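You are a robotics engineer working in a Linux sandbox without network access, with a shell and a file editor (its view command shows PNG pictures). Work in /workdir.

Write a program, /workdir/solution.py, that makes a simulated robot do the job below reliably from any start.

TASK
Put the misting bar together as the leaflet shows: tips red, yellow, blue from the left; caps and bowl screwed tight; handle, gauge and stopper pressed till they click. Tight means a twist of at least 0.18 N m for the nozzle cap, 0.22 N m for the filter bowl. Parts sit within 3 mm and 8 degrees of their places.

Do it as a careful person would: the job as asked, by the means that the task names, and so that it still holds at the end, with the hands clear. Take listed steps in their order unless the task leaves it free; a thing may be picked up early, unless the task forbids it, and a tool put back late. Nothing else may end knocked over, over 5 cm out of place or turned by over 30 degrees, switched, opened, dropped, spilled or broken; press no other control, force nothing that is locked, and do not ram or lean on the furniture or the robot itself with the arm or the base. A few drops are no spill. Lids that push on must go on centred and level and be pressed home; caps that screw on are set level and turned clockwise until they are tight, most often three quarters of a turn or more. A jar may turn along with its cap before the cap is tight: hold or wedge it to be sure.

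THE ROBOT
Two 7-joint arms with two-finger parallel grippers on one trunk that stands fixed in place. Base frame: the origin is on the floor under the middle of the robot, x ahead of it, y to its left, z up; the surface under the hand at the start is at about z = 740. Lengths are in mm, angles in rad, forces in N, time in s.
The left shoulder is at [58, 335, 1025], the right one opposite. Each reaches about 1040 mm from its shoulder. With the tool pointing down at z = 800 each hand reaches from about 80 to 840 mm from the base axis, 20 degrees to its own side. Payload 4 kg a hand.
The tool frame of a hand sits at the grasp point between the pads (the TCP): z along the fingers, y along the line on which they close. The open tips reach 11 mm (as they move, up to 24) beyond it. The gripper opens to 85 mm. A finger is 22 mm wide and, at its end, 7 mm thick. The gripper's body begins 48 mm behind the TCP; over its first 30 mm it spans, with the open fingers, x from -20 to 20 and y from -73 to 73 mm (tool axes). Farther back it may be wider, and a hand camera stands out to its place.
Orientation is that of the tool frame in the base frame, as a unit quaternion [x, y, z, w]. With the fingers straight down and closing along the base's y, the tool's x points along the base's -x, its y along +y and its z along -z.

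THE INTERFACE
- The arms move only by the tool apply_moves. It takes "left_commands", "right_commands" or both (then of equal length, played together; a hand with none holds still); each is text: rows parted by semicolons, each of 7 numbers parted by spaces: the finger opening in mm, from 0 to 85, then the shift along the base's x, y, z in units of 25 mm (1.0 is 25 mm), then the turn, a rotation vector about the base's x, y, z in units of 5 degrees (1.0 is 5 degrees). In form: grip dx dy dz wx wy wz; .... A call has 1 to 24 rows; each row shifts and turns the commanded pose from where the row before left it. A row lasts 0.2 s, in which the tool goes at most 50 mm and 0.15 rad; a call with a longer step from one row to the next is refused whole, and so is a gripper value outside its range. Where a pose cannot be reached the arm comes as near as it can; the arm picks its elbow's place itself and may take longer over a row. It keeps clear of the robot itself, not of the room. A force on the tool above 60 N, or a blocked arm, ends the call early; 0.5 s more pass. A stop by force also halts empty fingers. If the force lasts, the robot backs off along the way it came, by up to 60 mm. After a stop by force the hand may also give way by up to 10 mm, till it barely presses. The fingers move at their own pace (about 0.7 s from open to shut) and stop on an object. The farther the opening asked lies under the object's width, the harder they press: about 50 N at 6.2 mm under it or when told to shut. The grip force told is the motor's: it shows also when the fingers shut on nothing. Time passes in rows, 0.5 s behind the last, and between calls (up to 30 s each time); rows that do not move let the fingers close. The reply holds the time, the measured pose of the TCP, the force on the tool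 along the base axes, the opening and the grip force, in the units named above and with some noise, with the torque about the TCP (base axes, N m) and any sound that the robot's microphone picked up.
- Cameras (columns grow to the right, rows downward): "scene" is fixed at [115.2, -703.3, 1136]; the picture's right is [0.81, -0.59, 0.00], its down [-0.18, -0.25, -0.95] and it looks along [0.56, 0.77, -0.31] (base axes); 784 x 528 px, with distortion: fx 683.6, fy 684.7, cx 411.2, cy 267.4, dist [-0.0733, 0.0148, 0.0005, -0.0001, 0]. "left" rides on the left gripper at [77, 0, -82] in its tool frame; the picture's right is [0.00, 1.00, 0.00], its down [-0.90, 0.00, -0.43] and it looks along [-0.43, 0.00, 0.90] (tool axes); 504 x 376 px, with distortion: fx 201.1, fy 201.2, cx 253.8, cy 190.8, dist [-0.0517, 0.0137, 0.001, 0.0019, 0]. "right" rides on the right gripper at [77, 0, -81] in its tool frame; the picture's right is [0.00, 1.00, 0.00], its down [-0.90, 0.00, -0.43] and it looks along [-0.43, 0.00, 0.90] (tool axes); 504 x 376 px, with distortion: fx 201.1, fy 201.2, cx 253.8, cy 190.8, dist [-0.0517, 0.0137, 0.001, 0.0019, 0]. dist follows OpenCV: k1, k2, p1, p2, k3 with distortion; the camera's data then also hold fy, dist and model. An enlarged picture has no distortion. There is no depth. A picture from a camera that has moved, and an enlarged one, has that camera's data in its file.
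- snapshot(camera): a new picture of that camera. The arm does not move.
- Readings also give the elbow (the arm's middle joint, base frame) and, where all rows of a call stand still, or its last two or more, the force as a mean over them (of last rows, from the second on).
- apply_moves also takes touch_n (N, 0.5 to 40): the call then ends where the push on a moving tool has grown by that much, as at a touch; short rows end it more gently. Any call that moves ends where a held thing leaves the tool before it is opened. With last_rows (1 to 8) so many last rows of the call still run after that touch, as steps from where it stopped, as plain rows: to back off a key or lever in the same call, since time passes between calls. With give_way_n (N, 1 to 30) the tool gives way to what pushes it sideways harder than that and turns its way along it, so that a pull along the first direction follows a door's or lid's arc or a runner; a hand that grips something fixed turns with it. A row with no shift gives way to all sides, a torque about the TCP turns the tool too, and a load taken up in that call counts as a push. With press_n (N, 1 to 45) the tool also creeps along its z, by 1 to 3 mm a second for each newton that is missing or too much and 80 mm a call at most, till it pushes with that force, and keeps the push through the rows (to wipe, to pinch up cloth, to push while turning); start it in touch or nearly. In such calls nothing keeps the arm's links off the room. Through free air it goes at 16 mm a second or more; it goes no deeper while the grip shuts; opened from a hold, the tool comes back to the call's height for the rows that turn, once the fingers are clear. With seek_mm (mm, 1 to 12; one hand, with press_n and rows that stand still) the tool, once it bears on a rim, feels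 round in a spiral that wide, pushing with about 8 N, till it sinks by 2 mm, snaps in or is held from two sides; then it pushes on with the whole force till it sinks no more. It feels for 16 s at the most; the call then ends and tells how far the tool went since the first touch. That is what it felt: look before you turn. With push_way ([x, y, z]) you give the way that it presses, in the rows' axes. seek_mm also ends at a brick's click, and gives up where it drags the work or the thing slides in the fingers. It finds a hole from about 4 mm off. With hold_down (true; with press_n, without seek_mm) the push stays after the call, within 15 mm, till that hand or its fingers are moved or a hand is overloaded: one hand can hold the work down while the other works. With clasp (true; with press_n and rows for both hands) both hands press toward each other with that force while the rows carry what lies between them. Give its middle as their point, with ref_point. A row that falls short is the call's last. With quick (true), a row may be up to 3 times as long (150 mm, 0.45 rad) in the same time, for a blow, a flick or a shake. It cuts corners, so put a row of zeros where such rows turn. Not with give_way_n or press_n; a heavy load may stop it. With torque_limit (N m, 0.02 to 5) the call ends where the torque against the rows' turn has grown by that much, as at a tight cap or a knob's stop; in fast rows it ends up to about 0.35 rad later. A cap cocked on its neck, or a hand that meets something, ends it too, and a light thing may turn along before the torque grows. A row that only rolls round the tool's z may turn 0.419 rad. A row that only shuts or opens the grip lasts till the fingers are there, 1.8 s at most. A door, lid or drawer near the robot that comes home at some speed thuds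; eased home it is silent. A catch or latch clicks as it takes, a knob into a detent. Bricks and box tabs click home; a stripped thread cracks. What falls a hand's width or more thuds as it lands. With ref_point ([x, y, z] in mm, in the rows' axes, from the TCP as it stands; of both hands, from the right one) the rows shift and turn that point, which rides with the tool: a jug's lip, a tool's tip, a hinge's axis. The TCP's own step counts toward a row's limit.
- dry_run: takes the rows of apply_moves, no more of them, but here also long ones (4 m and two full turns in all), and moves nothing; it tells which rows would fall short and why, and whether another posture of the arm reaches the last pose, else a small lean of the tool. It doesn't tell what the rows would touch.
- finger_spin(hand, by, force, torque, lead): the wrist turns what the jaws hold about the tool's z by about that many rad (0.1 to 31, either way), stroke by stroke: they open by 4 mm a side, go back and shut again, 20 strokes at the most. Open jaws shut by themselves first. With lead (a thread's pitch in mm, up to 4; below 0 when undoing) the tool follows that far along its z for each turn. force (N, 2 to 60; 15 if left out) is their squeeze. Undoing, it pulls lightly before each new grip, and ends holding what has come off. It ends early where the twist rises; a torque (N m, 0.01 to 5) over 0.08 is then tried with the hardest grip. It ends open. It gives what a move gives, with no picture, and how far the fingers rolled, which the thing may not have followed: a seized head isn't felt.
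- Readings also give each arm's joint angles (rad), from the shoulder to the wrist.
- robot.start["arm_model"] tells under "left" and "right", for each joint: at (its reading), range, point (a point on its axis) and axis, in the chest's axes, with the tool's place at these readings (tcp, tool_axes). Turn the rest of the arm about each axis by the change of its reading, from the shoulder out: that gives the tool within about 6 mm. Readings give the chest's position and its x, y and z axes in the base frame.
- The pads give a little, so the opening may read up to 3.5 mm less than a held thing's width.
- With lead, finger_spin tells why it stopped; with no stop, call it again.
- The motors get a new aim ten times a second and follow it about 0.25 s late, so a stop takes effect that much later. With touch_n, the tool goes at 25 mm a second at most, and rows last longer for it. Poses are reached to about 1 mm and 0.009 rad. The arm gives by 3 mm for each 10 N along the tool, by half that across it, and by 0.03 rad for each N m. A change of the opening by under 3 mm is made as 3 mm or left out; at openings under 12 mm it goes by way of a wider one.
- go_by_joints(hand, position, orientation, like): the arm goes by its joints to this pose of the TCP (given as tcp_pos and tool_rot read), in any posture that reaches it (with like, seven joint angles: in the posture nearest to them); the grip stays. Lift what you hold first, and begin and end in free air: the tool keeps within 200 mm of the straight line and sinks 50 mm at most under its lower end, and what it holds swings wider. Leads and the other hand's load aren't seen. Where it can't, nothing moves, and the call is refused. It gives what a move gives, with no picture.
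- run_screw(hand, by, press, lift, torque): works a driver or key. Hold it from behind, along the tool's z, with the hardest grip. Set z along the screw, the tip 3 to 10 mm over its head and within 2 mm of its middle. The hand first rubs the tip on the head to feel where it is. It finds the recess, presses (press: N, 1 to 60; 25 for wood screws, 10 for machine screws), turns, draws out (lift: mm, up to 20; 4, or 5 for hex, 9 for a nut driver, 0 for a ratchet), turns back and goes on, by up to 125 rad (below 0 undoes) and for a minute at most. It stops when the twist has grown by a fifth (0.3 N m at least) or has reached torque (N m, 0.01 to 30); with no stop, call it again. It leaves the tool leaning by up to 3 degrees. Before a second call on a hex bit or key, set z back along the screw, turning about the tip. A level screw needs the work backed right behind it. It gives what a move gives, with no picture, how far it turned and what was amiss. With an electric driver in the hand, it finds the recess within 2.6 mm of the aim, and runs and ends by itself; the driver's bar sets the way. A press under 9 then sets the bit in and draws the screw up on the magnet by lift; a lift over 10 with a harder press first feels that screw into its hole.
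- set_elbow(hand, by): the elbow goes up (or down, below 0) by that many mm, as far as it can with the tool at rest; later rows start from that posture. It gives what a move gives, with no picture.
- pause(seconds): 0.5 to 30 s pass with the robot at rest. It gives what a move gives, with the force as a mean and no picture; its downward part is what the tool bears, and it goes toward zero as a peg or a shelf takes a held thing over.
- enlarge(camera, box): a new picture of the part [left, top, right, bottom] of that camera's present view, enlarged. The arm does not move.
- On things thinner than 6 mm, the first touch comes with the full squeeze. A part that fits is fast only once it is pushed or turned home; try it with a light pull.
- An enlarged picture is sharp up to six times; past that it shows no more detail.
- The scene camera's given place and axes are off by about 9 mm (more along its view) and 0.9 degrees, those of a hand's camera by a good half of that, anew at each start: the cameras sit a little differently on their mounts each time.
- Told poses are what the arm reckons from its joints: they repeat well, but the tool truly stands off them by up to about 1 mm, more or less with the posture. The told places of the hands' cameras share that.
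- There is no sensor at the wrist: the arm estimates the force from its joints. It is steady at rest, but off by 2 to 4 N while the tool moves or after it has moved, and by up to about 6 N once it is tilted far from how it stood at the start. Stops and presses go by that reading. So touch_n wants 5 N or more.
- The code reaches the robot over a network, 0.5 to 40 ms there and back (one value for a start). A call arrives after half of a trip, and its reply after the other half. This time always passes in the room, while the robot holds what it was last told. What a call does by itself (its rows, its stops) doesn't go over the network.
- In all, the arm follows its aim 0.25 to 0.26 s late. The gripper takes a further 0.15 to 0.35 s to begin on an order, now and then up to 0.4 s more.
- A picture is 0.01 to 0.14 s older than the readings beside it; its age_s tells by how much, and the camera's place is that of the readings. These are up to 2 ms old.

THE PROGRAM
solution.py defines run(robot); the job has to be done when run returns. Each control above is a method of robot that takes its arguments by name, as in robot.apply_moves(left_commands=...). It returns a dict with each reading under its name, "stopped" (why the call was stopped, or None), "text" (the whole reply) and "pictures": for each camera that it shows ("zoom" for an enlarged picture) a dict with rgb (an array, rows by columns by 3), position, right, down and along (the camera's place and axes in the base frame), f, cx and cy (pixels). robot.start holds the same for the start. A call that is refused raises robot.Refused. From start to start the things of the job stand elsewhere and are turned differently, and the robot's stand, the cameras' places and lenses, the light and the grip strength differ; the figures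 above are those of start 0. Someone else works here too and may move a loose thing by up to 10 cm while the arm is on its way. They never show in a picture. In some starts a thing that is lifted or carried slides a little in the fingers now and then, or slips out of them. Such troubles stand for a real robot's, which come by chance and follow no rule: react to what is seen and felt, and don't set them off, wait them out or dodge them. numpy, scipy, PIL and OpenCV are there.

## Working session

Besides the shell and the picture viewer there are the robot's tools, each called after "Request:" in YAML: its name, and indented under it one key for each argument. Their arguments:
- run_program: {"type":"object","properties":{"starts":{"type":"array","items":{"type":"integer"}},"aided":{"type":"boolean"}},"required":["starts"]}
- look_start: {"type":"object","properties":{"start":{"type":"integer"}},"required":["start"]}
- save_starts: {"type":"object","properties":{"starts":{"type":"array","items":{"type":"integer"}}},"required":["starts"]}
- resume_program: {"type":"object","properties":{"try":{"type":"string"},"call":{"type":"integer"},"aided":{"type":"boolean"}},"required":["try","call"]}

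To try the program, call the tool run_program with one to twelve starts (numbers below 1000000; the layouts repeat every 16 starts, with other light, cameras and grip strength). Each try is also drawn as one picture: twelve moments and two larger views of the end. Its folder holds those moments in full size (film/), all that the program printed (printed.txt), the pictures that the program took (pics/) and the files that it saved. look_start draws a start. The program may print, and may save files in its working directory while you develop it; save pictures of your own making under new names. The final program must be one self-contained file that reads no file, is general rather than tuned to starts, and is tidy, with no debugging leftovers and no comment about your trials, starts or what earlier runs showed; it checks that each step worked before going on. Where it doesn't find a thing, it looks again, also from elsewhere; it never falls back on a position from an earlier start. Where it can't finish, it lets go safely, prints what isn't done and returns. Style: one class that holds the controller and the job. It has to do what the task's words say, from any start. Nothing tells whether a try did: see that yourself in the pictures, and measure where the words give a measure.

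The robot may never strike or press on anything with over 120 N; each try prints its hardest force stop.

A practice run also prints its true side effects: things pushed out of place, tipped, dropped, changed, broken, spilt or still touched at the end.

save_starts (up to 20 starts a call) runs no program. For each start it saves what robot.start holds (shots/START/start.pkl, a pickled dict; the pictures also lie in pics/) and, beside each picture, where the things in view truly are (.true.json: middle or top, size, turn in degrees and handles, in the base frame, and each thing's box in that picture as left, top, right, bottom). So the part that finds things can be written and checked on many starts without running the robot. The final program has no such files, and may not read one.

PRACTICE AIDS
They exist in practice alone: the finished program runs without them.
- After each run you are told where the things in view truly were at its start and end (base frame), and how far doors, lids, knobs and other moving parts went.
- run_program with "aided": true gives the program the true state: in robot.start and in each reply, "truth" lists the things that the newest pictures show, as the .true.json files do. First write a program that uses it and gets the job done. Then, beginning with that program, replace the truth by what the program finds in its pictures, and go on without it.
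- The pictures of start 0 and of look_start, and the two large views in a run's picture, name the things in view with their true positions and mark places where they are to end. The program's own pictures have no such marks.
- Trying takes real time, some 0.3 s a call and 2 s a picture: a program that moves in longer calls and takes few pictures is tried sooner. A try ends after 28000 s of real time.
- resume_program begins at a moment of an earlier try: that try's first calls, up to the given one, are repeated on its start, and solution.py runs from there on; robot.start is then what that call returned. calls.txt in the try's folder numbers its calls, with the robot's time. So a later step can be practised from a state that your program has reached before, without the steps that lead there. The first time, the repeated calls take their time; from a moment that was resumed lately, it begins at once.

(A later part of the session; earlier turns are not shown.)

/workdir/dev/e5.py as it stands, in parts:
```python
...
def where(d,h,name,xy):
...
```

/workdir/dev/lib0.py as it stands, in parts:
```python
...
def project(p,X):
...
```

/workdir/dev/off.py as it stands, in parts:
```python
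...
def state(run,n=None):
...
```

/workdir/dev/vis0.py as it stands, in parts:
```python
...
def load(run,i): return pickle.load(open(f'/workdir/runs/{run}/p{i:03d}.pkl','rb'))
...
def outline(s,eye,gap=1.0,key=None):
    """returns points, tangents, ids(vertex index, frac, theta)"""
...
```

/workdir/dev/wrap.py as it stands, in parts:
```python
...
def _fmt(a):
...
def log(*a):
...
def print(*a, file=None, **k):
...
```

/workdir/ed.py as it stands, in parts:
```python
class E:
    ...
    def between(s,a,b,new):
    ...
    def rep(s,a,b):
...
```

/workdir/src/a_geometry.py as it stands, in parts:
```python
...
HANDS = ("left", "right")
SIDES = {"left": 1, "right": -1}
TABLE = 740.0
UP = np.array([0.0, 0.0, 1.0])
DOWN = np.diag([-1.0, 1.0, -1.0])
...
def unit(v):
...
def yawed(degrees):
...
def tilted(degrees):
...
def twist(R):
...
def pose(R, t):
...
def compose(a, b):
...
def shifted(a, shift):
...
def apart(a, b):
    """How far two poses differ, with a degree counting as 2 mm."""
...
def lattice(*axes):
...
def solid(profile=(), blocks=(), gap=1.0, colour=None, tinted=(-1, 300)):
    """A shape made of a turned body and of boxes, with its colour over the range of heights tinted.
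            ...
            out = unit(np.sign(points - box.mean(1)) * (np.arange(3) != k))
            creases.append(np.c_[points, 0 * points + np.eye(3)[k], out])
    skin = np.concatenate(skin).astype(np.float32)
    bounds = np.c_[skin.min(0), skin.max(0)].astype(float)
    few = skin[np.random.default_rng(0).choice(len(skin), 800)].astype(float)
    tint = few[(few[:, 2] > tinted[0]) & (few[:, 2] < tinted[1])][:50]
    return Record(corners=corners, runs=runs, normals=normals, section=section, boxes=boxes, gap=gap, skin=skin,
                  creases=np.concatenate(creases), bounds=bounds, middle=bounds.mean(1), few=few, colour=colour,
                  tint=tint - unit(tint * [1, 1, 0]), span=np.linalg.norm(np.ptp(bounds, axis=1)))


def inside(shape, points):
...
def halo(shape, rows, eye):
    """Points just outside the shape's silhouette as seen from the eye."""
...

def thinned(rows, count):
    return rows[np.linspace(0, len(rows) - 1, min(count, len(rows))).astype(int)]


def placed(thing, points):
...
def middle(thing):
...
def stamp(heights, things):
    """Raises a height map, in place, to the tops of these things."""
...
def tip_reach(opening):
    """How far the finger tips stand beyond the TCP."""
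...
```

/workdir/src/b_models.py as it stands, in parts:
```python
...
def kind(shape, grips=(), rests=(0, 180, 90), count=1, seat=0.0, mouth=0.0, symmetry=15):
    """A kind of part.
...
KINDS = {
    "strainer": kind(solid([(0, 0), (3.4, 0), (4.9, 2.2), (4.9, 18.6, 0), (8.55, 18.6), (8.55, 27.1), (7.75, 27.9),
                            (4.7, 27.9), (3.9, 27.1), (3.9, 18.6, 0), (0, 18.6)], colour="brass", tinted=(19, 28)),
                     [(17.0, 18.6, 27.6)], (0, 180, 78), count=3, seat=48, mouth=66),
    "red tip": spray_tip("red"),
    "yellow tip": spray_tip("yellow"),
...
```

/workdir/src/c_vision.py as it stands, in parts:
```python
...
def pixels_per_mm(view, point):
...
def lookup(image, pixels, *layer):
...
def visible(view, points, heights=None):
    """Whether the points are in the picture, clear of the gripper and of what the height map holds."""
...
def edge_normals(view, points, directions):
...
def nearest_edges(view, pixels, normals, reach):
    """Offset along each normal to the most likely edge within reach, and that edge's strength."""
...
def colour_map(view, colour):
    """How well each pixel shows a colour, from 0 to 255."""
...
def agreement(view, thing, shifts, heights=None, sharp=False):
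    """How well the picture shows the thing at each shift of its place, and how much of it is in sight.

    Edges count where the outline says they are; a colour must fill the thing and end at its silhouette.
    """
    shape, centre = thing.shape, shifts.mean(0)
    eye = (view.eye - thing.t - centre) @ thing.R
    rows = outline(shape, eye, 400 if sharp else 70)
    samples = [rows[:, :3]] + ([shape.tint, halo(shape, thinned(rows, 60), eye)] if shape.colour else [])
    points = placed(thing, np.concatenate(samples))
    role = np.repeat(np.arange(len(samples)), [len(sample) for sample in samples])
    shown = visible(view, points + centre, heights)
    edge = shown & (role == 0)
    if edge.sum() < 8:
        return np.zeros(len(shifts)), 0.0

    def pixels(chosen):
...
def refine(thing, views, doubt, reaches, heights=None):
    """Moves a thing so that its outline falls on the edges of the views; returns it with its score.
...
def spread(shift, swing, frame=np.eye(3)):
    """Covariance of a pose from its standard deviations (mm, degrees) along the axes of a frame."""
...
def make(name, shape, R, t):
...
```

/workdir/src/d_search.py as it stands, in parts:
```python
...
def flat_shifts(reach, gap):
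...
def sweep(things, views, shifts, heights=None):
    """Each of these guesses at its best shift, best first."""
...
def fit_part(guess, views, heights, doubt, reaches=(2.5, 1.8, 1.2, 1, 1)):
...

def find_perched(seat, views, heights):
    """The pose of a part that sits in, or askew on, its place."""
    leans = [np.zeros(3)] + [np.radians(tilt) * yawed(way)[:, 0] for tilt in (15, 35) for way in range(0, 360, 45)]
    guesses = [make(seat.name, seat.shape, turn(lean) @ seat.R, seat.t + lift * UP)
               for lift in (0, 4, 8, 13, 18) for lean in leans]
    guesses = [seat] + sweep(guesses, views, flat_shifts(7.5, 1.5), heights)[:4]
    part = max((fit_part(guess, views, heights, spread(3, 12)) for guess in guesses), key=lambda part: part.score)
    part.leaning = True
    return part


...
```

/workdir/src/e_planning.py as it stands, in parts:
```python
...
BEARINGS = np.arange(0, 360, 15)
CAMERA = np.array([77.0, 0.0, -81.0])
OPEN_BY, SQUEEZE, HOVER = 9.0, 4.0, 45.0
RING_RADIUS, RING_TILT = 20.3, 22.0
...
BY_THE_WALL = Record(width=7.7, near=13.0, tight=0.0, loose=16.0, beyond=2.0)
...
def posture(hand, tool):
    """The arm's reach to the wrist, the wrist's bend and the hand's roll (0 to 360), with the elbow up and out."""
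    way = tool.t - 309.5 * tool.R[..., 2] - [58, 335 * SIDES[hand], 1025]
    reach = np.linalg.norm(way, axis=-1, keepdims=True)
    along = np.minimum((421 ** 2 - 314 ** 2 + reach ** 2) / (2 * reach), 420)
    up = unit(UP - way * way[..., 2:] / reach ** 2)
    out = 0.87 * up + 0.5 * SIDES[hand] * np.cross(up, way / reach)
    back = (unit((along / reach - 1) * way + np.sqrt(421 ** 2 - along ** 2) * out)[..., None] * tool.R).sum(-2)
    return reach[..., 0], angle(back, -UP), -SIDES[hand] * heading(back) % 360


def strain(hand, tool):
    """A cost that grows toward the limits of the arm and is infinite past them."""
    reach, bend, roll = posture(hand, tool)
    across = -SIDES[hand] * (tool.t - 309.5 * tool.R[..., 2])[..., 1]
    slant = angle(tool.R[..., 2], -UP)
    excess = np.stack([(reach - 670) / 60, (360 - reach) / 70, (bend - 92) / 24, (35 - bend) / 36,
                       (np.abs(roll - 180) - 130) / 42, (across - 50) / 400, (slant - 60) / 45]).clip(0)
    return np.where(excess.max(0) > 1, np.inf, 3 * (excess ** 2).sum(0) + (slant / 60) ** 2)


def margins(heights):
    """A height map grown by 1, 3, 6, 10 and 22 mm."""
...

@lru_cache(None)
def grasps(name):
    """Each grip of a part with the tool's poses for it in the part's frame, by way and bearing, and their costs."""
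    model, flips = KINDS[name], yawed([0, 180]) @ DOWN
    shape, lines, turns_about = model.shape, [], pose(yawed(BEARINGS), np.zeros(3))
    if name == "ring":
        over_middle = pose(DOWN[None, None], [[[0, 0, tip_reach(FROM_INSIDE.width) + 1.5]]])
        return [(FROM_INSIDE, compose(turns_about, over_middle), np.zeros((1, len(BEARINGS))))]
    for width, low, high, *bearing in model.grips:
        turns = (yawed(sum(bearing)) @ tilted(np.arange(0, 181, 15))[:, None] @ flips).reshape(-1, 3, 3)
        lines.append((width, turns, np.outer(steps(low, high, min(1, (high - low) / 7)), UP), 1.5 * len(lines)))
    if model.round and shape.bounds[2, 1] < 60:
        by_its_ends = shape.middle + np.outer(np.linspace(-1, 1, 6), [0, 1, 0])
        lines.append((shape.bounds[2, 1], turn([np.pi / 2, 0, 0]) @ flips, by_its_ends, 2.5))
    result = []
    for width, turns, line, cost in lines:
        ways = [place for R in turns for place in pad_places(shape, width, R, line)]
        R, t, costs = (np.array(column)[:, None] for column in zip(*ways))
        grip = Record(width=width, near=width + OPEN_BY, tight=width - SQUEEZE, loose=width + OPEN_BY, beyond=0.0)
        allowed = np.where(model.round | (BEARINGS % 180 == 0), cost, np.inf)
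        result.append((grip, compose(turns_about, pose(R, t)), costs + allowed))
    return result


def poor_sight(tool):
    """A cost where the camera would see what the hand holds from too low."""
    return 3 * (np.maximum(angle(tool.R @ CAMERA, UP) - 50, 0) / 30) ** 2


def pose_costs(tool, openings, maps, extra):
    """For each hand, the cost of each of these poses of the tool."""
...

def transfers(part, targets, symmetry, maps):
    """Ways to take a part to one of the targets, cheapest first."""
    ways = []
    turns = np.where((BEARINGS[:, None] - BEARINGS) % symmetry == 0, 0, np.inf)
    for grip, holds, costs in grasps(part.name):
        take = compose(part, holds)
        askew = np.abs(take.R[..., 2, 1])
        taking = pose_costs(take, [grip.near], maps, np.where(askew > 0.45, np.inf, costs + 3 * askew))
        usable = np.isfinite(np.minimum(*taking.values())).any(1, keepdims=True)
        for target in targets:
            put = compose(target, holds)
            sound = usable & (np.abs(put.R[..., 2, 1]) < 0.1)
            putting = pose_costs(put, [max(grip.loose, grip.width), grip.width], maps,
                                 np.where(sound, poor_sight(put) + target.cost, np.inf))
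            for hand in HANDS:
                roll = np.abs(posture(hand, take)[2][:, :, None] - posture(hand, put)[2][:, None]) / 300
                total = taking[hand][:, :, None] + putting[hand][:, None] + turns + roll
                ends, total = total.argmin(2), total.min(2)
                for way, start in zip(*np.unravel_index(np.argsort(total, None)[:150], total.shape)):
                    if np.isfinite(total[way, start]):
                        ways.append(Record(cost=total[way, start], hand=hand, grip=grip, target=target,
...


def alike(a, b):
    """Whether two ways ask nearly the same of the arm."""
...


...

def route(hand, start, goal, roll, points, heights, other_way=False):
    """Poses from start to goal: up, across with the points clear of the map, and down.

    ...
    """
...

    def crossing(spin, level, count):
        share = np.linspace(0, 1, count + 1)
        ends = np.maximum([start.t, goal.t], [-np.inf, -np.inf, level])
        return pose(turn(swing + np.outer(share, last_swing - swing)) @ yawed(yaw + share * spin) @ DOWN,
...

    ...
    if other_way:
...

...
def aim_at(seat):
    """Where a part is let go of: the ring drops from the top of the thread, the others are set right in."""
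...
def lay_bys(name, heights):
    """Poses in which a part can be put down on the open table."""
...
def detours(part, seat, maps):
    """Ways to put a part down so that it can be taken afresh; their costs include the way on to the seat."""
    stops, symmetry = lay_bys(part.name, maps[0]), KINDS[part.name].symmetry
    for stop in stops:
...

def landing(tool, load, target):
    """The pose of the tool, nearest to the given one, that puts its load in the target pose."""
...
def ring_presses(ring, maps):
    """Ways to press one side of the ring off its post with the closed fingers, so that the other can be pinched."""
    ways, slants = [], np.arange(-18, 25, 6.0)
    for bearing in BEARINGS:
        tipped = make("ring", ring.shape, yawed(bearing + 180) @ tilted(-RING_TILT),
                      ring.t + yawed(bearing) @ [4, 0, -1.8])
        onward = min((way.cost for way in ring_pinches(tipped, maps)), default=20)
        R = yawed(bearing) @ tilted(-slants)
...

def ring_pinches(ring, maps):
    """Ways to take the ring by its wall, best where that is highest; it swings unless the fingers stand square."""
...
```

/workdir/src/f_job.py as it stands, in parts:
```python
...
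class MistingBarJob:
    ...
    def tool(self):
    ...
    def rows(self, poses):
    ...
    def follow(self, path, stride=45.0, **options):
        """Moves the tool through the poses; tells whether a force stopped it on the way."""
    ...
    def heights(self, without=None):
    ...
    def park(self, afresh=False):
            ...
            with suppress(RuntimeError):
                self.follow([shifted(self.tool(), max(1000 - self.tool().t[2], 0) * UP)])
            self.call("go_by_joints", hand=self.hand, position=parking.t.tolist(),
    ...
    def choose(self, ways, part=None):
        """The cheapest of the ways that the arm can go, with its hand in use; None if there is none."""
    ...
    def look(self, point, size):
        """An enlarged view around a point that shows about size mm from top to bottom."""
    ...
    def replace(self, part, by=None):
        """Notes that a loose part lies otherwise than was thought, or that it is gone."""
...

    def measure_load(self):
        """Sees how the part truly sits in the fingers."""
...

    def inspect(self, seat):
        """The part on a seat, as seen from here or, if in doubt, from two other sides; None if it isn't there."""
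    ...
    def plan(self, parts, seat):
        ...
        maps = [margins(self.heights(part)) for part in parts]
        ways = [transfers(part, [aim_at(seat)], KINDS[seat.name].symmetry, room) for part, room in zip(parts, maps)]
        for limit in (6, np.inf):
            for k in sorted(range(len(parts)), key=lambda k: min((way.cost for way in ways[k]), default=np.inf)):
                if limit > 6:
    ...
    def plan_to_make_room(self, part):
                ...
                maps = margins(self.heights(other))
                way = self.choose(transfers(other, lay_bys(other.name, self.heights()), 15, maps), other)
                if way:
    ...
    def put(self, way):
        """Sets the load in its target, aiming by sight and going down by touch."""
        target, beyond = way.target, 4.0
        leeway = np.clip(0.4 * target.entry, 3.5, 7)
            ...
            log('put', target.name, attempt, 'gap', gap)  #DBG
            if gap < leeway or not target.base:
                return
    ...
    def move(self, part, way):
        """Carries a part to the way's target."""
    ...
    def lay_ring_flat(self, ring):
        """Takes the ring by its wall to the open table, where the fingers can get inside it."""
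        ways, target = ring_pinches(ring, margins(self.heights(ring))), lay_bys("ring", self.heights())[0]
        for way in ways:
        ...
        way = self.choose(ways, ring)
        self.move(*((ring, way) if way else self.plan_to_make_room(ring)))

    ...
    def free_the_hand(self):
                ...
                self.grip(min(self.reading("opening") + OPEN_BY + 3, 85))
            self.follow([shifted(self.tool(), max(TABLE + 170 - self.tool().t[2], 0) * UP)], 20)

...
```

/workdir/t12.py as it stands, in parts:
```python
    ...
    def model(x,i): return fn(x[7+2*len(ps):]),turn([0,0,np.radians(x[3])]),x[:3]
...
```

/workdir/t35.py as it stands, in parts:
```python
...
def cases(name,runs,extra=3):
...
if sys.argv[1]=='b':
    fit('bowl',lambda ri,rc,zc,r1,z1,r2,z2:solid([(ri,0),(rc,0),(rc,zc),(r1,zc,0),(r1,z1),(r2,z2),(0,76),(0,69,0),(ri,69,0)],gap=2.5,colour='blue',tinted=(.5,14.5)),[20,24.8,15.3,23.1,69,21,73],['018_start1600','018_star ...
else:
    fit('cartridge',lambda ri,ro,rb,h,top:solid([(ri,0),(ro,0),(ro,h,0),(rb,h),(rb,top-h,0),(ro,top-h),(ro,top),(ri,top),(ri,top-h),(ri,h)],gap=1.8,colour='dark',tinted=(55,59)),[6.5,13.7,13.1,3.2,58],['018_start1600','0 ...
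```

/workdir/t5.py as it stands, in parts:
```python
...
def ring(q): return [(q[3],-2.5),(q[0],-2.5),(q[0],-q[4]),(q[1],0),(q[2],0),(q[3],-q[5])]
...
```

```bash
cd /workdir && python3 - <<'EOF'
from ed import E
with E('src/b_models.py') as e:
    e.between('    "cartridge": kind(','    "handle": kind(','''    "cartridge": kind(solid([(6.5, 0), (13.5, 0), (13.5, 2.6), (13.5, 55.4), (13.5, 58), (6.5, 58), (6.5, 55.4),
                             (6.5, 2.6)], gap=1.8, colour="dark", tinted=(55.5, 59)),
                      [(26.7, 20, 57.5)], (0, 90), seat=68, mouth=85.5),
    "bowl": kind(solid([(21.3, 0), (24.8, 0), (24.8, 16), (23.3, 16, 0), (23.3, 69.4), (21.7, 73.3), (0, 76),
                        (0, 69.4, 0), (21.3, 69.4, 0)], gap=2.5, colour="blue", tinted=(0.5, 15)),
                 [(46.6, 28, 68)], (91, 0, 180), seat=66, mouth=126),
''')
EOF
grep -n -A9 '"cartridge": kind' src/b_models.py; cat ed.py
cat > t36.py <<'EOF'
exec(open('t35.py').read().split('def fit')[0])
for name in ('bowl','cartridge'):
  for v,p,tag in cases(name,['018_start1600','018_start1605','018_start1615'],1):
    q=refine(p,[v],spread(.5,1.2),(1.5,1,1)); s=q.shape; col=s.colour
    s.colour=None; e=agreement(v,q,q.offsets,None,True)[0][0]; s.colour=col
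    eye=(v.eye-q.t)@q.R; rows=outline(s,eye,400); 
    f=lambda X:(lambda X:lookup(colour_map(v,col),project(v,X[visible(v,X)])).mean()/255)(placed(q,X)+q.offsets[0])
    X=placed(q,rows[:,:3])+q.offsets[0]; ok=visible(v,X); n=edge_normals(v,X[ok],rows[ok,3:6]@q.R.T); sl=max(1.2,.5*pixels_per_mm(v,q.t)); o,st=nearest_edges(v,project(v,X[ok]),n,2*sl); sc=np.minimum(st/5,1)*np.exp(-(o/sl)**2)
    key=np.where(np.abs(rows[ok,5])>.5,-1,np.round(rows[ok,2])+np.round(np.hypot(rows[ok,0],rows[ok,1]))/100)
    print(name,tag,'%.2f edge %.2f fill %.2f spill %.2f'%(q.score,e,f(s.tint),f(halo(s,thinned(rows,60),eye))),{float(k):(int((key==k).sum()),round(float(sc[key==k].mean()),1)) for k in np.unique(key)})
EOF
python3 t36.py
```

```text
33:    "cartridge": kind(solid([(6.5, 0), (13.5, 0), (13.5, 2.6), (13.5, 55.4), (13.5, 58), (6.5, 58), (6.5, 55.4),
34-                             (6.5, 2.6)], gap=1.8, colour="dark", tinted=(55.5, 59)),
35-                      [(26.7, 20, 57.5)], (0, 90), seat=68, mouth=85.5),
36-    "bowl": kind(solid([(21.3, 0), (24.8, 0), (24.8, 16), (23.3, 16, 0), (23.3, 69.4), (21.7, 73.3), (0, 76),
37-                        (0, 69.4, 0), (21.3, 69.4, 0)], gap=2.5, colour="blue", tinted=(0.5, 15)),
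38-                 [(46.6, 28, 68)], (91, 0, 180), seat=66, mouth=126),
39-    "handle": kind(solid(blocks=[[(-7.8, 7.8), (-9.8, 9.8), (0, 15.3)], [(-3.7, 3.7), (9.8, 25.6), (3.5, 19)],
40-                                 [(-3.7, 3.7), (-25.6, -9.8), (3.5, 19)]], gap=1.3, colour="red", tinted=(2, 17)),
41-                   [(15.7, 0, 15.3, 90), (51.2, 3.5, 19, 0)], seat=55, mouth=63.5, symmetry=180),
42-    "stopper": kind(solid([(0, 0), (2.3, 0), (3.9, 2.7), (3.9, 16, 0), (7.35, 16), (7.35, 30.4), (5.8, 32), (0, 32)],
class E:
    def __init__(s,path): s.p='/workdir/'+path; s.s=open(s.p).read()
    def between(s,a,b,new):
        assert s.s.count(a)==1,(a,s.s.count(a)); i=s.s.index(a); j=s.s.index(b,i); s.s=s.s[:i]+new+s.s[j:]
    def rep(s,a,b):
        assert s.s.count(a)==1,(a,s.s.count(a)); s.s=s.s.replace(a,b)
    def __enter__(s): return s
    def __exit__(s,t,*a):
        if t is None: open(s.p,'w').write(s.s)
bowl confirm 0.57 edge 0.65 fill 0.45 spill 0.00 {-1.0: (62, 0.8), 0.21: (6, 0.0), 0.25: (28, 0.5), 16.25: (34, 0.5), 69.23: (34, 0.5), 73.22: (55, 0.8)}
bowl confirm 0.58 edge 0.66 fill 0.46 spill 0.02 {-1.0: (62, 0.8), 0.21: (5, 0.0), 0.25: (28, 0.5), 16.25: (34, 0.5), 69.23: (34, 0.5), 73.22: (55, 0.8)}
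bowl tile 0.57 edge 0.65 fill 0.45 spill 0.00 {-1.0: (62, 0.8), 0.21: (6, 0.0), 0.25: (28, 0.5), 16.25: (34, 0.5), 69.23: (34, 0.5), 73.22: (55, 0.8)}
bowl confirm 0.64 edge 0.67 fill 0.61 spill 0.03 {-1.0: (62, 0.7), 0.21: (9, 0.0), 0.25: (29, 0.6), 16.25: (35, 0.5), 69.23: (33, 0.8), 73.22: (55, 0.7)}
bowl confirm 0.65 edge 0.68 fill 0.62 spill 0.03 {-1.0: (62, 0.7), 0.21: (9, 0.1), 0.25: (29, 0.6), 16.25: (35, 0.5), 69.23: (33, 0.8), 73.22: (55, 0.8)}
bowl load 0.64 edge 0.56 fill 0.76 spill 0.00 {-1.0: (26, 0.5), 0.21: (4, 0.0), 0.25: (25, 0.4), 16.25: (26, 0.4), 69.23: (33, 0.7), 73.22: (55, 0.6)}
bowl seated 0.51 edge 0.61 fill 0.37 spill 0.03 {-1.0: (62, 0.6), 0.21: (8, 0.1), 0.25: (27, 0.4), 16.25: (32, 0.6), 69.23: (41, 0.8), 73.22: (55, 0.7)}
bowl seated 0.56 edge 0.71 fill 0.35 spill 0.01 {-1.0: (62, 0.7), 0.21: (4, 0.1), 0.25: (26, 0.6), 16.25: (32, 0.4), 69.23: (41, 0.8), 73.22: (55, 0.8)}
bowl tile 0.64 edge 0.67 fill 0.61 spill 0.03 {-1.0: (62, 0.7), 0.21: (9, 0.0), 0.25: (29, 0.6), 16.25: (35, 0.5), 69.23: (33, 0.8), 73.22: (55, 0.7)}
bowl tile 0.84 edge 0.80 fill 0.90 spill 0.00 {-1.0: (62, 1.0), 0.25: (32, 0.9), 16.25: (37, 0.7), 69.23: (31, 0.7), 73.2: (2, 0.9), 73.22: (33, 0.7), 74.13: (2, 0.7), 74.16: (2, 0.4), 74.18: (2, 0.8), 75.06: (2, 0.7), 75.08: (2, 1.0), 75.11: (2, 0.9), 76.01: (2, 0.1), 76.04: (2, 0.4)}
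cartridge confirm 0.65 edge 0.55 fill 1.00 spill 0.19 {-1.0: (68, 0.5), 0.13: (2, 1.0), 0.14: (22, 0.7), 3.13: (2, 0.1), 3.14: (22, 0.5), 55.06: (12, 0.7), 55.07: (1, 0.8), 55.13: (2, 0.6), 55.14: (22, 0.4), 58.06: (19, 0.4), 58.07: (4, 0.7), 58.13: (8, 0.7), 58.14: (40, 0.6)}
cartridge load 0.73 edge 0.72 fill 1.00 spill 0.25 {-1.0: (29, 0.9), 0.13: (3, 0.3), 0.14: (20, 0.5), 3.13: (3, 0.9), 3.14: (21, 0.8), 55.06: (10, 0.8), 55.07: (1, 1.0), 55.13: (2, 1.0), 55.14: (14, 1.0), 58.06: (19, 0.8), 58.07: (4, 0.3), 58.13: (6, 0.7), 58.14: (23, 0.5)}
cartridge seated 0.66 edge 0.77 fill 1.00 spill 0.49 {-1.0: (68, 0.9), 0.13: (3, 0.6), 0.14: (20, 0.5), 3.13: (3, 0.8), 3.14: (20, 0.6), 55.06: (12, 0.9), 55.07: (1, 0.8), 55.13: (3, 0.9), 55.14: (22, 0.9), 58.06: (19, 0.7), 58.07: (4, 0.6), 58.13: (8, 0.8), 58.14: (40, 0.6)}
cartridge confirm 0.83 edge 0.77 fill 1.00 spill 0.07 {-1.0: (68, 0.8), 0.13: (4, 0.8), 0.14: (19, 0.9), 3.13: (5, 0.7), 3.14: (19, 0.4), 55.06: (11, 0.8), 55.07: (2, 0.9), 55.13: (6, 0.8), 55.14: (19, 0.9), 58.06: (19, 0.8), 58.07: (4, 0.9), 58.13: (8, 0.7), 58.14: (40, 0.7)}
cartridge load 0.61 edge 0.53 fill 0.96 spill 0.23 {-1.0: (25, 0.7), 0.13: (5, 0.9), 0.14: (19, 0.7), 3.13: (5, 0.7), 3.14: (19, 0.5), 55.06: (11, 0.3), 55.07: (1, 0.1), 55.13: (3, 0.1), 55.14: (13, 0.4), 58.06: (19, 0.3), 58.07: (4, 0.6), 58.13: (4, 0.8), 58.14: (22, 0.5)}
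cartridge seated 0.65 edge 0.75 fill 1.00 spill 0.48 {-1.0: (68, 0.9), 0.13: (5, 0.6), 0.14: (18, 0.3), 3.13: (5, 0.9), 3.14: (19, 0.7), 55.06: (11, 0.9), 55.07: (2, 0.7), 55.13: (5, 0.9), 55.14: (19, 0.9), 58.06: (19, 0.8), 58.07: (4, 0.9), 58.13: (8, 0.7), 58.14: (40, 0.6)}
cartridge tile 0.65 edge 0.71 fill 1.00 spill 0.44 {-1.0: (68, 0.7), 0.13: (3, 0.9), 0.14: (22, 0.8), 3.13: (4, 0.9), 3.14: (22, 0.6), 55.06: (9, 0.8), 55.07: (2, 0.8), 55.13: (4, 0.4), 55.14: (22, 0.6), 58.06: (19, 0.7), 58.07: (4, 0.7), 58.13: (8, 0.9), 58.14: (40, 0.8)}
cartridge confirm 0.89 edge 0.82 fill 1.00 spill 0.00 {-1.0: (68, 0.8), 0.13: (3, 0.9), 0.14: (18, 0.9), 3.06: (3, 0.5), 3.13: (3, 1.0), 3.14: (19, 0.9), 55.06: (13, 0.7), 55.07: (2, 0.8), 55.13: (3, 1.0), 55.14: (22, 0.9), 58.06: (19, 0.5), 58.07: (4, 0.8), 58.13: (8, 0.8), 58.14: (40, 0.8)}
cartridge load 0.56 edge 0.69 fill 1.00 spill 0.64 {-1.0: (31, 0.8), 0.13: (4, 0.8), 0.14: (17, 0.6), 3.13: (4, 0.9), 3.14: (17, 0.8), 55.06: (11, 0.7), 55.07: (3, 0.7), 55.13: (2, 0.3), 55.14: (13, 0.7), 58.06: (19, 0.6), 58.07: (4, 0.8), 58.13: (4, 0.6), 58.14: (23, 0.6)}
cartridge confirm 0.87 edge 0.82 fill 1.00 spill 0.06 {-1.0: (68, 0.8), 0.13: (3, 0.9), 0.14: (19, 0.9), 3.13: (3, 0.9), 3.14: (19, 0.9), 55.06: (13, 0.8), 55.07: (2, 0.7), 55.13: (4, 0.9), 55.14: (20, 0.9), 58.06: (19, 0.5), 58.07: (4, 0.9), 58.13: (8, 0.8), 58.14: (40, 0.8)}
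cartridge load 0.58 edge 0.72 fill 1.00 spill 0.62 {-1.0: (32, 0.9), 0.13: (4, 0.9), 0.14: (18, 0.6), 3.13: (4, 0.8), 3.14: (18, 0.8), 55.06: (12, 0.6), 55.07: (2, 0.8), 55.13: (2, 0.6), 55.14: (14, 0.7), 58.06: (19, 0.6), 58.07: (4, 0.8), 58.13: (4, 0.7), 58.14: (25, 0.6)}
cartridge seated 0.51 edge 0.62 fill 0.54 spill 0.34 {-1.0: (68, 0.9), 0.13: (3, 1.0), 0.14: (22, 0.9), 3.13: (4, 0.4), 3.14: (23, 0.3), 55.06: (8, 0.3), 55.07: (3, 0.4), 55.13: (4, 0.5), 55.14: (23, 0.5), 58.06: (19, 0.2), 58.07: (4, 0.3), 58.13: (8, 0.7), 58.14: (40, 0.6)}
cartridge tile 0.87 edge 0.81 fill 0.99 spill 0.02 {-1.0: (68, 0.8), 0.13: (3, 0.8), 0.14: (21, 0.8), 3.13: (3, 0.9), 3.14: (21, 0.9), 55.06: (11, 0.6), 55.07: (2, 0.3), 55.13: (3, 0.8), 55.14: (23, 0.9), 58.06: (19, 0.6), 58.07: (4, 0.8), 58.13: (7, 0.8), 58.14: (38, 0.8)}
```

```bash
cd /workdir && python3 - <<'EOF'
from ed import E
with E('src/a_geometry.py') as e:
    e.rep('''                  tint=tint - unit(tint * [1, 1, 0]), span=np.linalg.norm(np.ptp(bounds, axis=1)))''',
          '''                  tinted=tinted, tint=tint - unit(tint * [1, 1, 0]), span=np.linalg.norm(np.ptp(bounds, axis=1)))''')
    e.rep('''def thinned(rows, count):''','''def showing_tint(shape, eye):
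    """Points of the shape's colour that its uncoloured parts don't hide from the eye."""
    lines = shape.tint[:, None] + unit(eye - shape.tint)[:, None] * np.arange(2, min(shape.span, 80), 1.5)[:, None]
    plain = (lines[..., 2] < shape.tinted[0] - 2) | (lines[..., 2] > shape.tinted[1] + 2)
    return shape.tint[~(inside(shape, lines) & plain).any(1)]


def thinned(rows, count):''')
with E('src/c_vision.py') as e:
    e.rep("([shape.tint, halo(shape, thinned(rows, 60), eye)] if shape.colour else [])","([showing_tint(shape, eye), halo(shape, thinned(rows, 60), eye)] if shape.colour else [])")
EOF
python3 t36.py | cut -c1-60; cat t32.py; grep -l "find_parts" t*.py; ls runs/008_start113 | head -5
```

```text
bowl confirm 0.77 edge 0.65 fill 0.45 spill 0.00 {-1.0: (62,
bowl confirm 0.78 edge 0.66 fill 0.46 spill 0.02 {-1.0: (62,
bowl tile 0.77 edge 0.65 fill 0.45 spill 0.00 {-1.0: (62, 0.
bowl confirm 0.78 edge 0.67 fill 0.61 spill 0.03 {-1.0: (62,
bowl confirm 0.79 edge 0.68 fill 0.62 spill 0.03 {-1.0: (62,
bowl load 0.70 edge 0.56 fill 0.76 spill 0.00 {-1.0: (26, 0.
bowl seated 0.69 edge 0.61 fill 0.37 spill 0.03 {-1.0: (62, 
bowl seated 0.82 edge 0.71 fill 0.35 spill 0.01 {-1.0: (62, 
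bowl tile 0.78 edge 0.67 fill 0.61 spill 0.03 {-1.0: (62, 0.
bowl tile 0.88 edge 0.80 fill 0.90 spill 0.00 {-1.0: (62, 1.
cartridge confirm 0.65 edge 0.55 fill 1.00 spill 0.19 {-1.0:
cartridge load 0.73 edge 0.72 fill 1.00 spill 0.25 {-1.0: (2
cartridge seated 0.66 edge 0.77 fill 1.00 spill 0.49 {-1.0: 
cartridge confirm 0.83 edge 0.77 fill 1.00 spill 0.07 {-1.0:
cartridge load 0.61 edge 0.53 fill 0.96 spill 0.23 {-1.0: (2
cartridge seated 0.65 edge 0.75 fill 1.00 spill 0.48 {-1.0: 
cartridge tile 0.65 edge 0.71 fill 1.00 spill 0.44 {-1.0: (6
cartridge confirm 0.89 edge 0.82 fill 1.00 spill 0.00 {-1.0:
cartridge load 0.56 edge 0.69 fill 1.00 spill 0.64 {-1.0: (3
cartridge confirm 0.87 edge 0.82 fill 1.00 spill 0.06 {-1.0:
cartridge load 0.58 edge 0.72 fill 1.00 spill 0.62 {-1.0: (3
cartridge seated 0.51 edge 0.62 fill 0.54 spill 0.34 {-1.0: 
cartridge tile 0.87 edge 0.81 fill 0.99 spill 0.02 {-1.0: (6
from dev.off import *
exec(open('dev/wrap.py').read().split('class Dev')[0].split('def log')[0])
import re
src=open('src/f_job.py').read()
class J(MistingBarJob):
    def __init__(s): pass
def log(*a): print(*[_fmt(x) for x in a if not isinstance(x,Record)])
import dev.off; dev.off.log=log
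for run in sys.argv[1:]:
    for l in open('runs/%s/log.txt'%run):
        if ' load <' in l and 'ring' not in l:
            v=runviews(run,[int(l.split()[0])])[0]; n,R,t=v.load; j=J(); j.tool=lambda:v.tool; j.look=lambda *a:v; _J.truth=v.truth
            op=2*(v.blockers[0,1,0]+2); v.blockers=np.concatenate([finger_boxes(op), BODY_BOXES[:1]]) + [-2, 2]
            j.load=Record(name=n,shape=KINDS[n].shape,R=R,t=t,width=op); print(run[-4:],v.n,'sl%.0f'%angle(v.tool.R[:,2],-UP),re.search(r'err\[.*?\]',l)[0],end=' '); j.measure_load()
t18.py
t22.py
calls.txt
film.png
p000.pkl
p000.png
p001.pkl
```

```bash
cd /workdir && python3 - <<'EOF'
from ed import E
with E('src/e_planning.py') as e:
    e.rep('''def poor_sight(tool):''','''@lru_cache(None)
def ring_pinches():
    """The ring's grasps by its wall; it swings in the fingers unless they stand about square to it."""
    lean, pitch, flip = lattice([-13, 0, 3, 5, 8, 13, 20], [-20, 0, 20], [90, -90]).T[..., None]
    R = tilted(lean) @ yawed(flip) @ tilted(pitch) @ DOWN
    holds = pose(R, [RING_RADIUS, 0, 2] + (1 - tip_reach(BY_THE_WALL.width)) * R[..., 2])
    return [(BY_THE_WALL, compose(TURNS_ABOUT, holds), (lean / 16) ** 2 + (pitch / 20) ** 2 + 0 * BEARINGS)]


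def askew(tool):
    """A cost where one finger stands higher than the other."""
    return np.where(np.abs(tool.R[..., 2, 1]) > 0.45, np.inf, 3 * np.abs(tool.R[..., 2, 1]))


def poor_sight(tool):''')
    e.rep('''    shape, lines, turns_about = model.shape, [], pose(yawed(BEARINGS), np.zeros(3))
''','''    shape, lines = model.shape, []
''')
    e.s=e.s.replace('compose(turns_about,','compose(TURNS_ABOUT,')
    e.rep('''CAMERA = np.array''','''TURNS_ABOUT = pose(yawed(BEARINGS), np.zeros(3))
CAMERA = np.array''')
    e.between('def transfers(part, targets, symmetry, maps):','            for hand in HANDS:\n                roll','''def transfers(part, targets, maps, grips=None):
    """Ways to take a part to one of the targets, cheapest first."""
    ways = []
    turns = np.where((BEARINGS[:, None] - BEARINGS) % KINDS[part.name].symmetry == 0, 0, np.inf)
    for grip, holds, costs in grips or grasps(part.name):
        take = compose(part, holds)
        taking = pose_costs(take, [grip.near], maps, costs + askew(take))
        usable = np.isfinite(np.minimum(*taking.values())).any(1, keepdims=True)
        for target in targets:
            put = compose(target, holds)
            putting = pose_costs(put, [max(grip.loose, grip.width), grip.width], maps,
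                                 np.where(usable, askew(put) + poor_sight(put) + target.cost, np.inf))
''')
    e.between('''    stops, symmetry = lay_bys(part.name, maps[0])''','def landing','''    stops = lay_bys(part.name, maps[0])
    for stop in stops:
        stop.cost += cheapest(transfers(stop, [seat], maps))
    return transfers(part, [stop for stop in stops if np.isfinite(stop.cost)], maps)


''')
    e.rep('''def alike(a, b):''','''def cheapest(ways):
    return min((way.cost for way in ways), default=np.inf)


def alike(a, b):''')
    e.rep('''    ways, slants = [], np.arange(-18, 25, 6.0)
''','''    ways, slants, stops = [], np.arange(-18, 25, 6.0), lay_bys("ring", maps[0])
''')
    e.rep("onward = min((way.cost for way in ring_pinches(tipped, maps)), default=20)","onward = min(cheapest(transfers(tipped, stops, maps, ring_pinches())), 30)")
    e.between('def ring_pinches(ring, maps):','STEPS = ','')
    e.rep("ends = np.maximum([start.t, goal.t], [-np.inf, -np.inf, level])","ends = raised(hand, start, level).t, raised(hand, goal, level).t")
    e.rep('''def route(hand,''','''def raised(hand, tool, level):
    """The tool lifted to a level, and drawn in as far as the arm would be overstretched there."""
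    high = shifted(tool, max(level - tool.t[2], 0) * UP)
    excess = max(posture(hand, high)[0] - max(posture(hand, tool)[0] - 1, 715), 0) * (level > tool.t[2])
    return shifted(high, 1.1 * excess * unit((SHOULDERS[hand] - tool.t) * [1, 1, 0]))


def route(hand,''')
    e.rep("way = tool.t - 309.5 * tool.R[..., 2] - [58, 335 * SIDES[hand], 1025]","way = tool.t - WRIST * tool.R[..., 2] - SHOULDERS[hand]")
    e.rep("(tool.t - 309.5 * tool.R[..., 2])[..., 1]","(tool.t - WRIST * tool.R[..., 2])[..., 1]")
    e.rep('''OPEN_BY, SQUEEZE, HOVER =''','''SHOULDERS = {hand: np.array([58.0, 335.0 * side, 1025.0]) for hand, side in SIDES.items()}
WRIST = 309.5  # how far the wrist lies behind the TCP
OPEN_BY, SQUEEZE, HOVER =''')
with E('src/f_job.py') as e:
    e.rep("transfers(part, [aim_at(seat)], KINDS[seat.name].symmetry, room)","transfers(part, [aim_at(seat)], room)")
    e.rep("key=lambda k: min((way.cost for way in ways[k]), default=np.inf))","key=lambda k: cheapest(ways[k]))")
    e.rep("transfers(other, lay_bys(other.name, self.heights()), 15, maps)","transfers(other, lay_bys(other.name, self.heights()), maps)")
    e.between('''        ways, target = ring_pinches(ring, margins''','''        self.move(*((ring, way)''','''        ways = transfers(ring, lay_bys("ring", self.heights()), margins(self.heights(ring)), ring_pinches())
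        way = self.choose(ways, ring)
''')
    e.rep("target, beyond = way.target, 4.0","target, beyond = way.target, 6.0")
    e.rep("            if gap < leeway or not target.base:","            if 1.3 - beyond < gap < leeway or not target.base:")
    e.rep("self.follow([shifted(self.tool(), max(TABLE + 170 - self.tool().t[2], 0) * UP)], 20)","self.follow([raised(self.hand, self.tool(), TABLE + 170)], 20)")
    e.rep("self.follow([shifted(self.tool(), max(1000 - self.tool().t[2], 0) * UP)])","self.follow([raised(self.hand, self.tool(), 1000)])")
EOF
sed -n 1,58p src/a_geometry.py | grep -A6 "def yawed\|def tilted\|def turn"
cat > t31.py <<'EOF'
from dev.off import *
exec(open('dev/wrap.py').read().split('class Dev')[0].split('def log')[0])
for run in ('016_start1600','016_start1602','016_start1603','016_start1607','016_start1609','016_start1612','016_start1615'):
    st=state(run,90); ring=[p for p in st.loose if p.name=='ring'][0]; ring.t[2]=774; others=[p for p in st.loose if p is not ring]; H=stamp(st.ground.copy(),others); maps=margins(H)
    t=time.time(); w=ring_presses(ring,maps)[0]; ws=transfers(w.outcome,lay_bys('ring',H),maps,ring_pinches())
    print(run,w.hand,_fmt(w.take),_fmt(w.outcome),time.time()-t); print('   ',len(ws),[(x.hand,round(float(x.cost),1),_fmt(x.take),_fmt(x.put)) for x in ws[:2]])
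EOF
python3 t31.py; python3 t32.py 018_start1600 018_start1605 018_start1615 | cut -c1-250
```

```text
def turn(vector):
    return Rotation.from_rotvec(vector).as_matrix()


def yawed(degrees):
    return turn(np.multiply.outer(np.radians(degrees), UP))


def tilted(degrees):
    return turn(np.multiply.outer(np.radians(degrees), [0.0, 1.0, 0.0]))


def angle(a, b):
    return np.degrees(np.arccos(np.clip((unit(a) * unit(b)).sum(-1), -1, 1)))

1600 139 sl0 err[-0.4  0.4 -0. ] load [<cartridge [581.9 280.3 900. ] t1 h32 s0.74 |err[-0.1  0.3 -0. ] t0 y138>] shift [ 0.2 -0.2 -0. ] turn [-0.3  0.7  0. ]
1605 139 sl0 err[ 0.7  0.1 -0.7] load [<cartridge [568.8 209.8 899.2] t1 h8 s0.72 |err[ 0.8 -0.2 -0.8] t1 y30>] shift [-0.1  0.3  0.1] turn [-0.5  0.1 -0. ]
1605 180 sl75 err[ 0.2 -0.1 -2.8] load [<bowl [568.8 210.2 948.9] t0 h98 s0.62 |err[-0.2 -0.8 -2.1] t2 y-172> <bowl [569.4 210.2 952.8] t2 h98 s0.77 |err[ 0.4 -0.8  1.8] t2 y-172>] shift [ 4.   0.1 -1.8] turn [ 0.  -1.2  0.7]
1615 192 sl15 err[ 0.5  0.1 -0.8] load [<cartridge [667.3  67.3 901.1] t2 h48 s0.54 |err[0.3 0.3 0.1] t1 y80> <cartridge [671.7  68.2 895. ] t24 h51 s0.67 |err[ 4.7  1.2 -6. ] t1 y80>] shift [2.9 0.3 6.2] turn [-0.1 24.6  0.1]
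1615 230 sl15 err[ 0.3  0.9 -0.6] load [<cartridge [667.9  66.5 901.3] t2 h34 s0.55 |err[-0.1  0.5  0.3] t1 y65> <cartridge [671.6  68.1 894.7] t24 h35 s0.65 |err[ 3.6  2.1 -6.3] t1 y65>] shift [ 1.9 -0.1  6.5] turn [-0.2 23.9  0.1]Traceback (most recent call last):
  File "/workdir/t31.py", line 5, in <module>
    t=time.time(); w=ring_presses(ring,maps)[0]; ws=transfers(w.outcome,lay_bys('ring',H),maps,ring_pinches())
                     ~~~~~~~~~~~~^^^^^^^^^^^
  File "<string>", line 1178, in ring_presses
  File "<string>", line 970, in ring_pinches
  File "<string>", line 38, in tilted
  File "<string>", line 30, in turn
  File "scipy/spatial/transform/_rotation.pyx", line 1280, in scipy.spatial.transform._rotation.Rotation.from_rotvec
ValueError: Expected `rot_vec` to have shape (3,) or (N, 3), got (42, 1, 3)
```

```bash
cd /workdir && python3 - <<'EOF'
from ed import E
with E('src/e_planning.py') as e:
    e.between('    lean, pitch, flip = lattice([-13','def askew','''    lean, pitch, flip = lattice([-13, 0, 3, 5, 8, 13, 20], [-20, 0, 20], [90, -90]).T
    R = (tilted(lean) @ yawed(flip) @ tilted(pitch) @ DOWN)[:, None]
    holds = pose(R, [RING_RADIUS, 0, 2] + (1 - tip_reach(BY_THE_WALL.width)) * R[..., 2])
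    costs = (lean / 16) ** 2 + (pitch / 20) ** 2
    return [(BY_THE_WALL, compose(TURNS_ABOUT, holds), np.tile(costs[:, None], len(BEARINGS)))]


''')
with E('src/d_search.py') as e:
    e.rep('''def find_perched(''','''def find_held(load, views):
    """The pose of a part in the fingers, where it may have slid or swung; all is in the tool's frame."""
    pads = (tip_reach(load.width) - 7) * UP
    swung = [make(load.name, load.shape, R @ load.R, pads + R @ (load.t - pads))
             for R in tilted([0, -12, 12, -25, 25])]
    guesses = swung[:1] + sweep(swung, views, flat_shifts(9, 1)[:, [0, 2, 1]])[:2]
    options = [fit_part(guess, views, None, spread([1.5, 1.2, 2], [1.5, 8, 3]), (3, 2.5, 1.8, 1.2, 1, 1))
               for guess in guesses]
    return max(options, key=lambda option: option.score + 0.1 * (option is options[0]))


def find_perched(''')
with E('src/f_job.py') as e:
    e.between('''    def measure_load(self):''','''    def inspect(self, seat):''','''    def look_at_load(self):
        """A view of the part in the fingers, in the tool's frame."""
        tool = self.tool()
        view = self.look(placed(tool, middle(self.load)), self.load.shape.span + 20)
        view.eye, view.axes = (view.eye - tool.t) @ tool.R, tool.R.T @ view.axes
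        view.tool, view.slack = pose(np.eye(3), np.zeros(3)), 0.1
        return view

    def measure_load(self):
        """Sees how the part sits in the fingers; if it seems to have slid, once more against another background."""
        start, views = self.tool(), [self.look_at_load()]
        seen = find_held(self.load, views)
        log('load', *[Record(**{**vars(p), **vars(compose(start, p))}) for p in (self.load, seen)], 'shift', middle(seen) - middle(self.load), 'turn', np.degrees(twist(seen.R @ self.load.R.T)))  #DBG
        if seen.score < 0.5 or apart(seen, self.load) > 11:
            self.follow([raised(self.hand, start, start.t[2] + 80)], 20)
            seen = find_held(self.load, views + [self.look_at_load()])
            log('again', *[Record(**{**vars(p), **vars(compose(self.tool(), p))}) for p in (seen,)], 'shift', middle(seen) - middle(self.load), 'turn', np.degrees(twist(seen.R @ self.load.R.T)))  #DBG
            self.follow([start], 20)
        if seen.score > 0.5:
            self.load.R, self.load.t = seen.R, seen.t

''')
EOF
python3 t31.py; cat t22.py | head -30; sed -n 40,62p src/d_search.py
```

```text
016_start1600 left ([736.1 383.6 795.8] sl6@0 yaw180) <ring [709.9 383.6 774.1] t22 h180 s0.00> 0.8055191040039062
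    0 []
016_start1602 left ([772.7  -7.1 797.1] sl24@-30 yaw150) <ring [757.1   1.8 774.1] t22 h150 s0.00> 0.507133960723877
    0 []
016_start1603 left ([784.7 279.8 796.5] sl12@0 yaw180) <ring [761.2 279.8 774.1] t22 h180 s0.00> 0.6533036231994629
    0 []
016_start1607 left ([732.5 140.2 795.8] sl6@-15 yaw165) <ring [707.3 146.9 774.1] t22 h165 s0.00> 0.7663452625274658
    0 []
016_start1609 left ([775.4 393.2 796.5] sl12@0 yaw180) <ring [751.9 393.2 774.1] t22 h180 s0.00> 0.6790893077850342
    0 []
016_start1612 left ([850.6 112.1 797.1] sl24@-15 yaw165) <ring [833.3 116.8 774.1] t22 h165 s0.00> 0.33329176902770996
    0 []
016_start1615 left ([835.1 147.4 797.1] sl24@-15 yaw165) <ring [817.7 152.1 774.1] t22 h165 s0.00> 0.39962244033813477
    0 []
exec(open('dev/off.py').read())
import os
for n in KINDS:
    t0=time.time(); g=grasps(n); print(n,[h.t.shape for w,h,c in g],'%.1f'%(time.time()-t0),end='; ')
print()
P=pickle.load(open('v/parts.pkl','rb')) if os.path.exists('v/parts.pkl') else {}
for run in SURVEYS:
    bar,vs,T,th,H=world(run)
    if run not in P: P[run]=[(p.name,p.R,p.t) for p in find_parts([v for v in vs if v.f>300],[],H)]; pickle.dump(P,open('v/parts.pkl','wb'))
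    loose=[make(n,KINDS[n].shape,R,t) for n,R,t in P[run]]; fitted=[]; out=[]; t0=time.time()
    for n,pl in STEPS:
        p=[q for q in loose if q.name==n][0]; loose=[q for q in loose if q is not p]; seat=seat_of(bar,n,pl)
        if n!='ring':
            HH=stamp(H.copy(),loose+fitted); maps=margins(HH); W=transfers(p,[seat],KINDS[n].symmetry,maps); tag=''
            if not W or W[0].cost>9: tag='STAGE(%s)'%('%.0f'%W[0].cost if W else '-'); W=transfers(p,lay_bys(n,HH),KINDS[n].symmetry,maps)
            out.append('%s%s %s %.1f %.0f/%.0f'%(tag,n[:4],W[0].hand[0],W[0].cost,angle(W[0].take.R[:,2],-UP),angle(W[0].put.R[:,2],-UP)) if W else '!!'+n)
        fitted.append(seat)
    print(run[-3:],'%.0fs'%(time.time()-t0),', '.join(out))
                       for view in views])
    ways, chosen = np.array([view.eye - centre for view in views]), []
    while len(chosen) < count and merits.max() > 0.1:
        chosen.append(views[merits.argmax()])
        merits = merits * (angle(ways, ways[merits.argmax()]) > 5)
    return chosen


def sweep(things, views, shifts, heights=None):
    """Each of these guesses at its best shift, best first."""
    side, results = round(len(shifts) ** 0.5), []
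    for thing in things:
        marks = [agreement(view, thing, shifts, heights) for view in views]
        weights = np.array([shown ** 2 for _, shown in marks])
        exact = np.array([score for score, _ in marks], np.float32)
        loose = np.array([cv2.dilate(score.reshape(side, side), np.ones((3, 3))).ravel() for score in exact])
        total = weights @ (exact + loose) / (2 * max(weights.sum(), 0.3))
        results.append(make(thing.name, thing.shape, thing.R, thing.t + shifts[total.argmax()]))
        results[-1].score = total.max()
    return sorted(results, key=lambda thing: -thing.score)


def station(bar, name):
```

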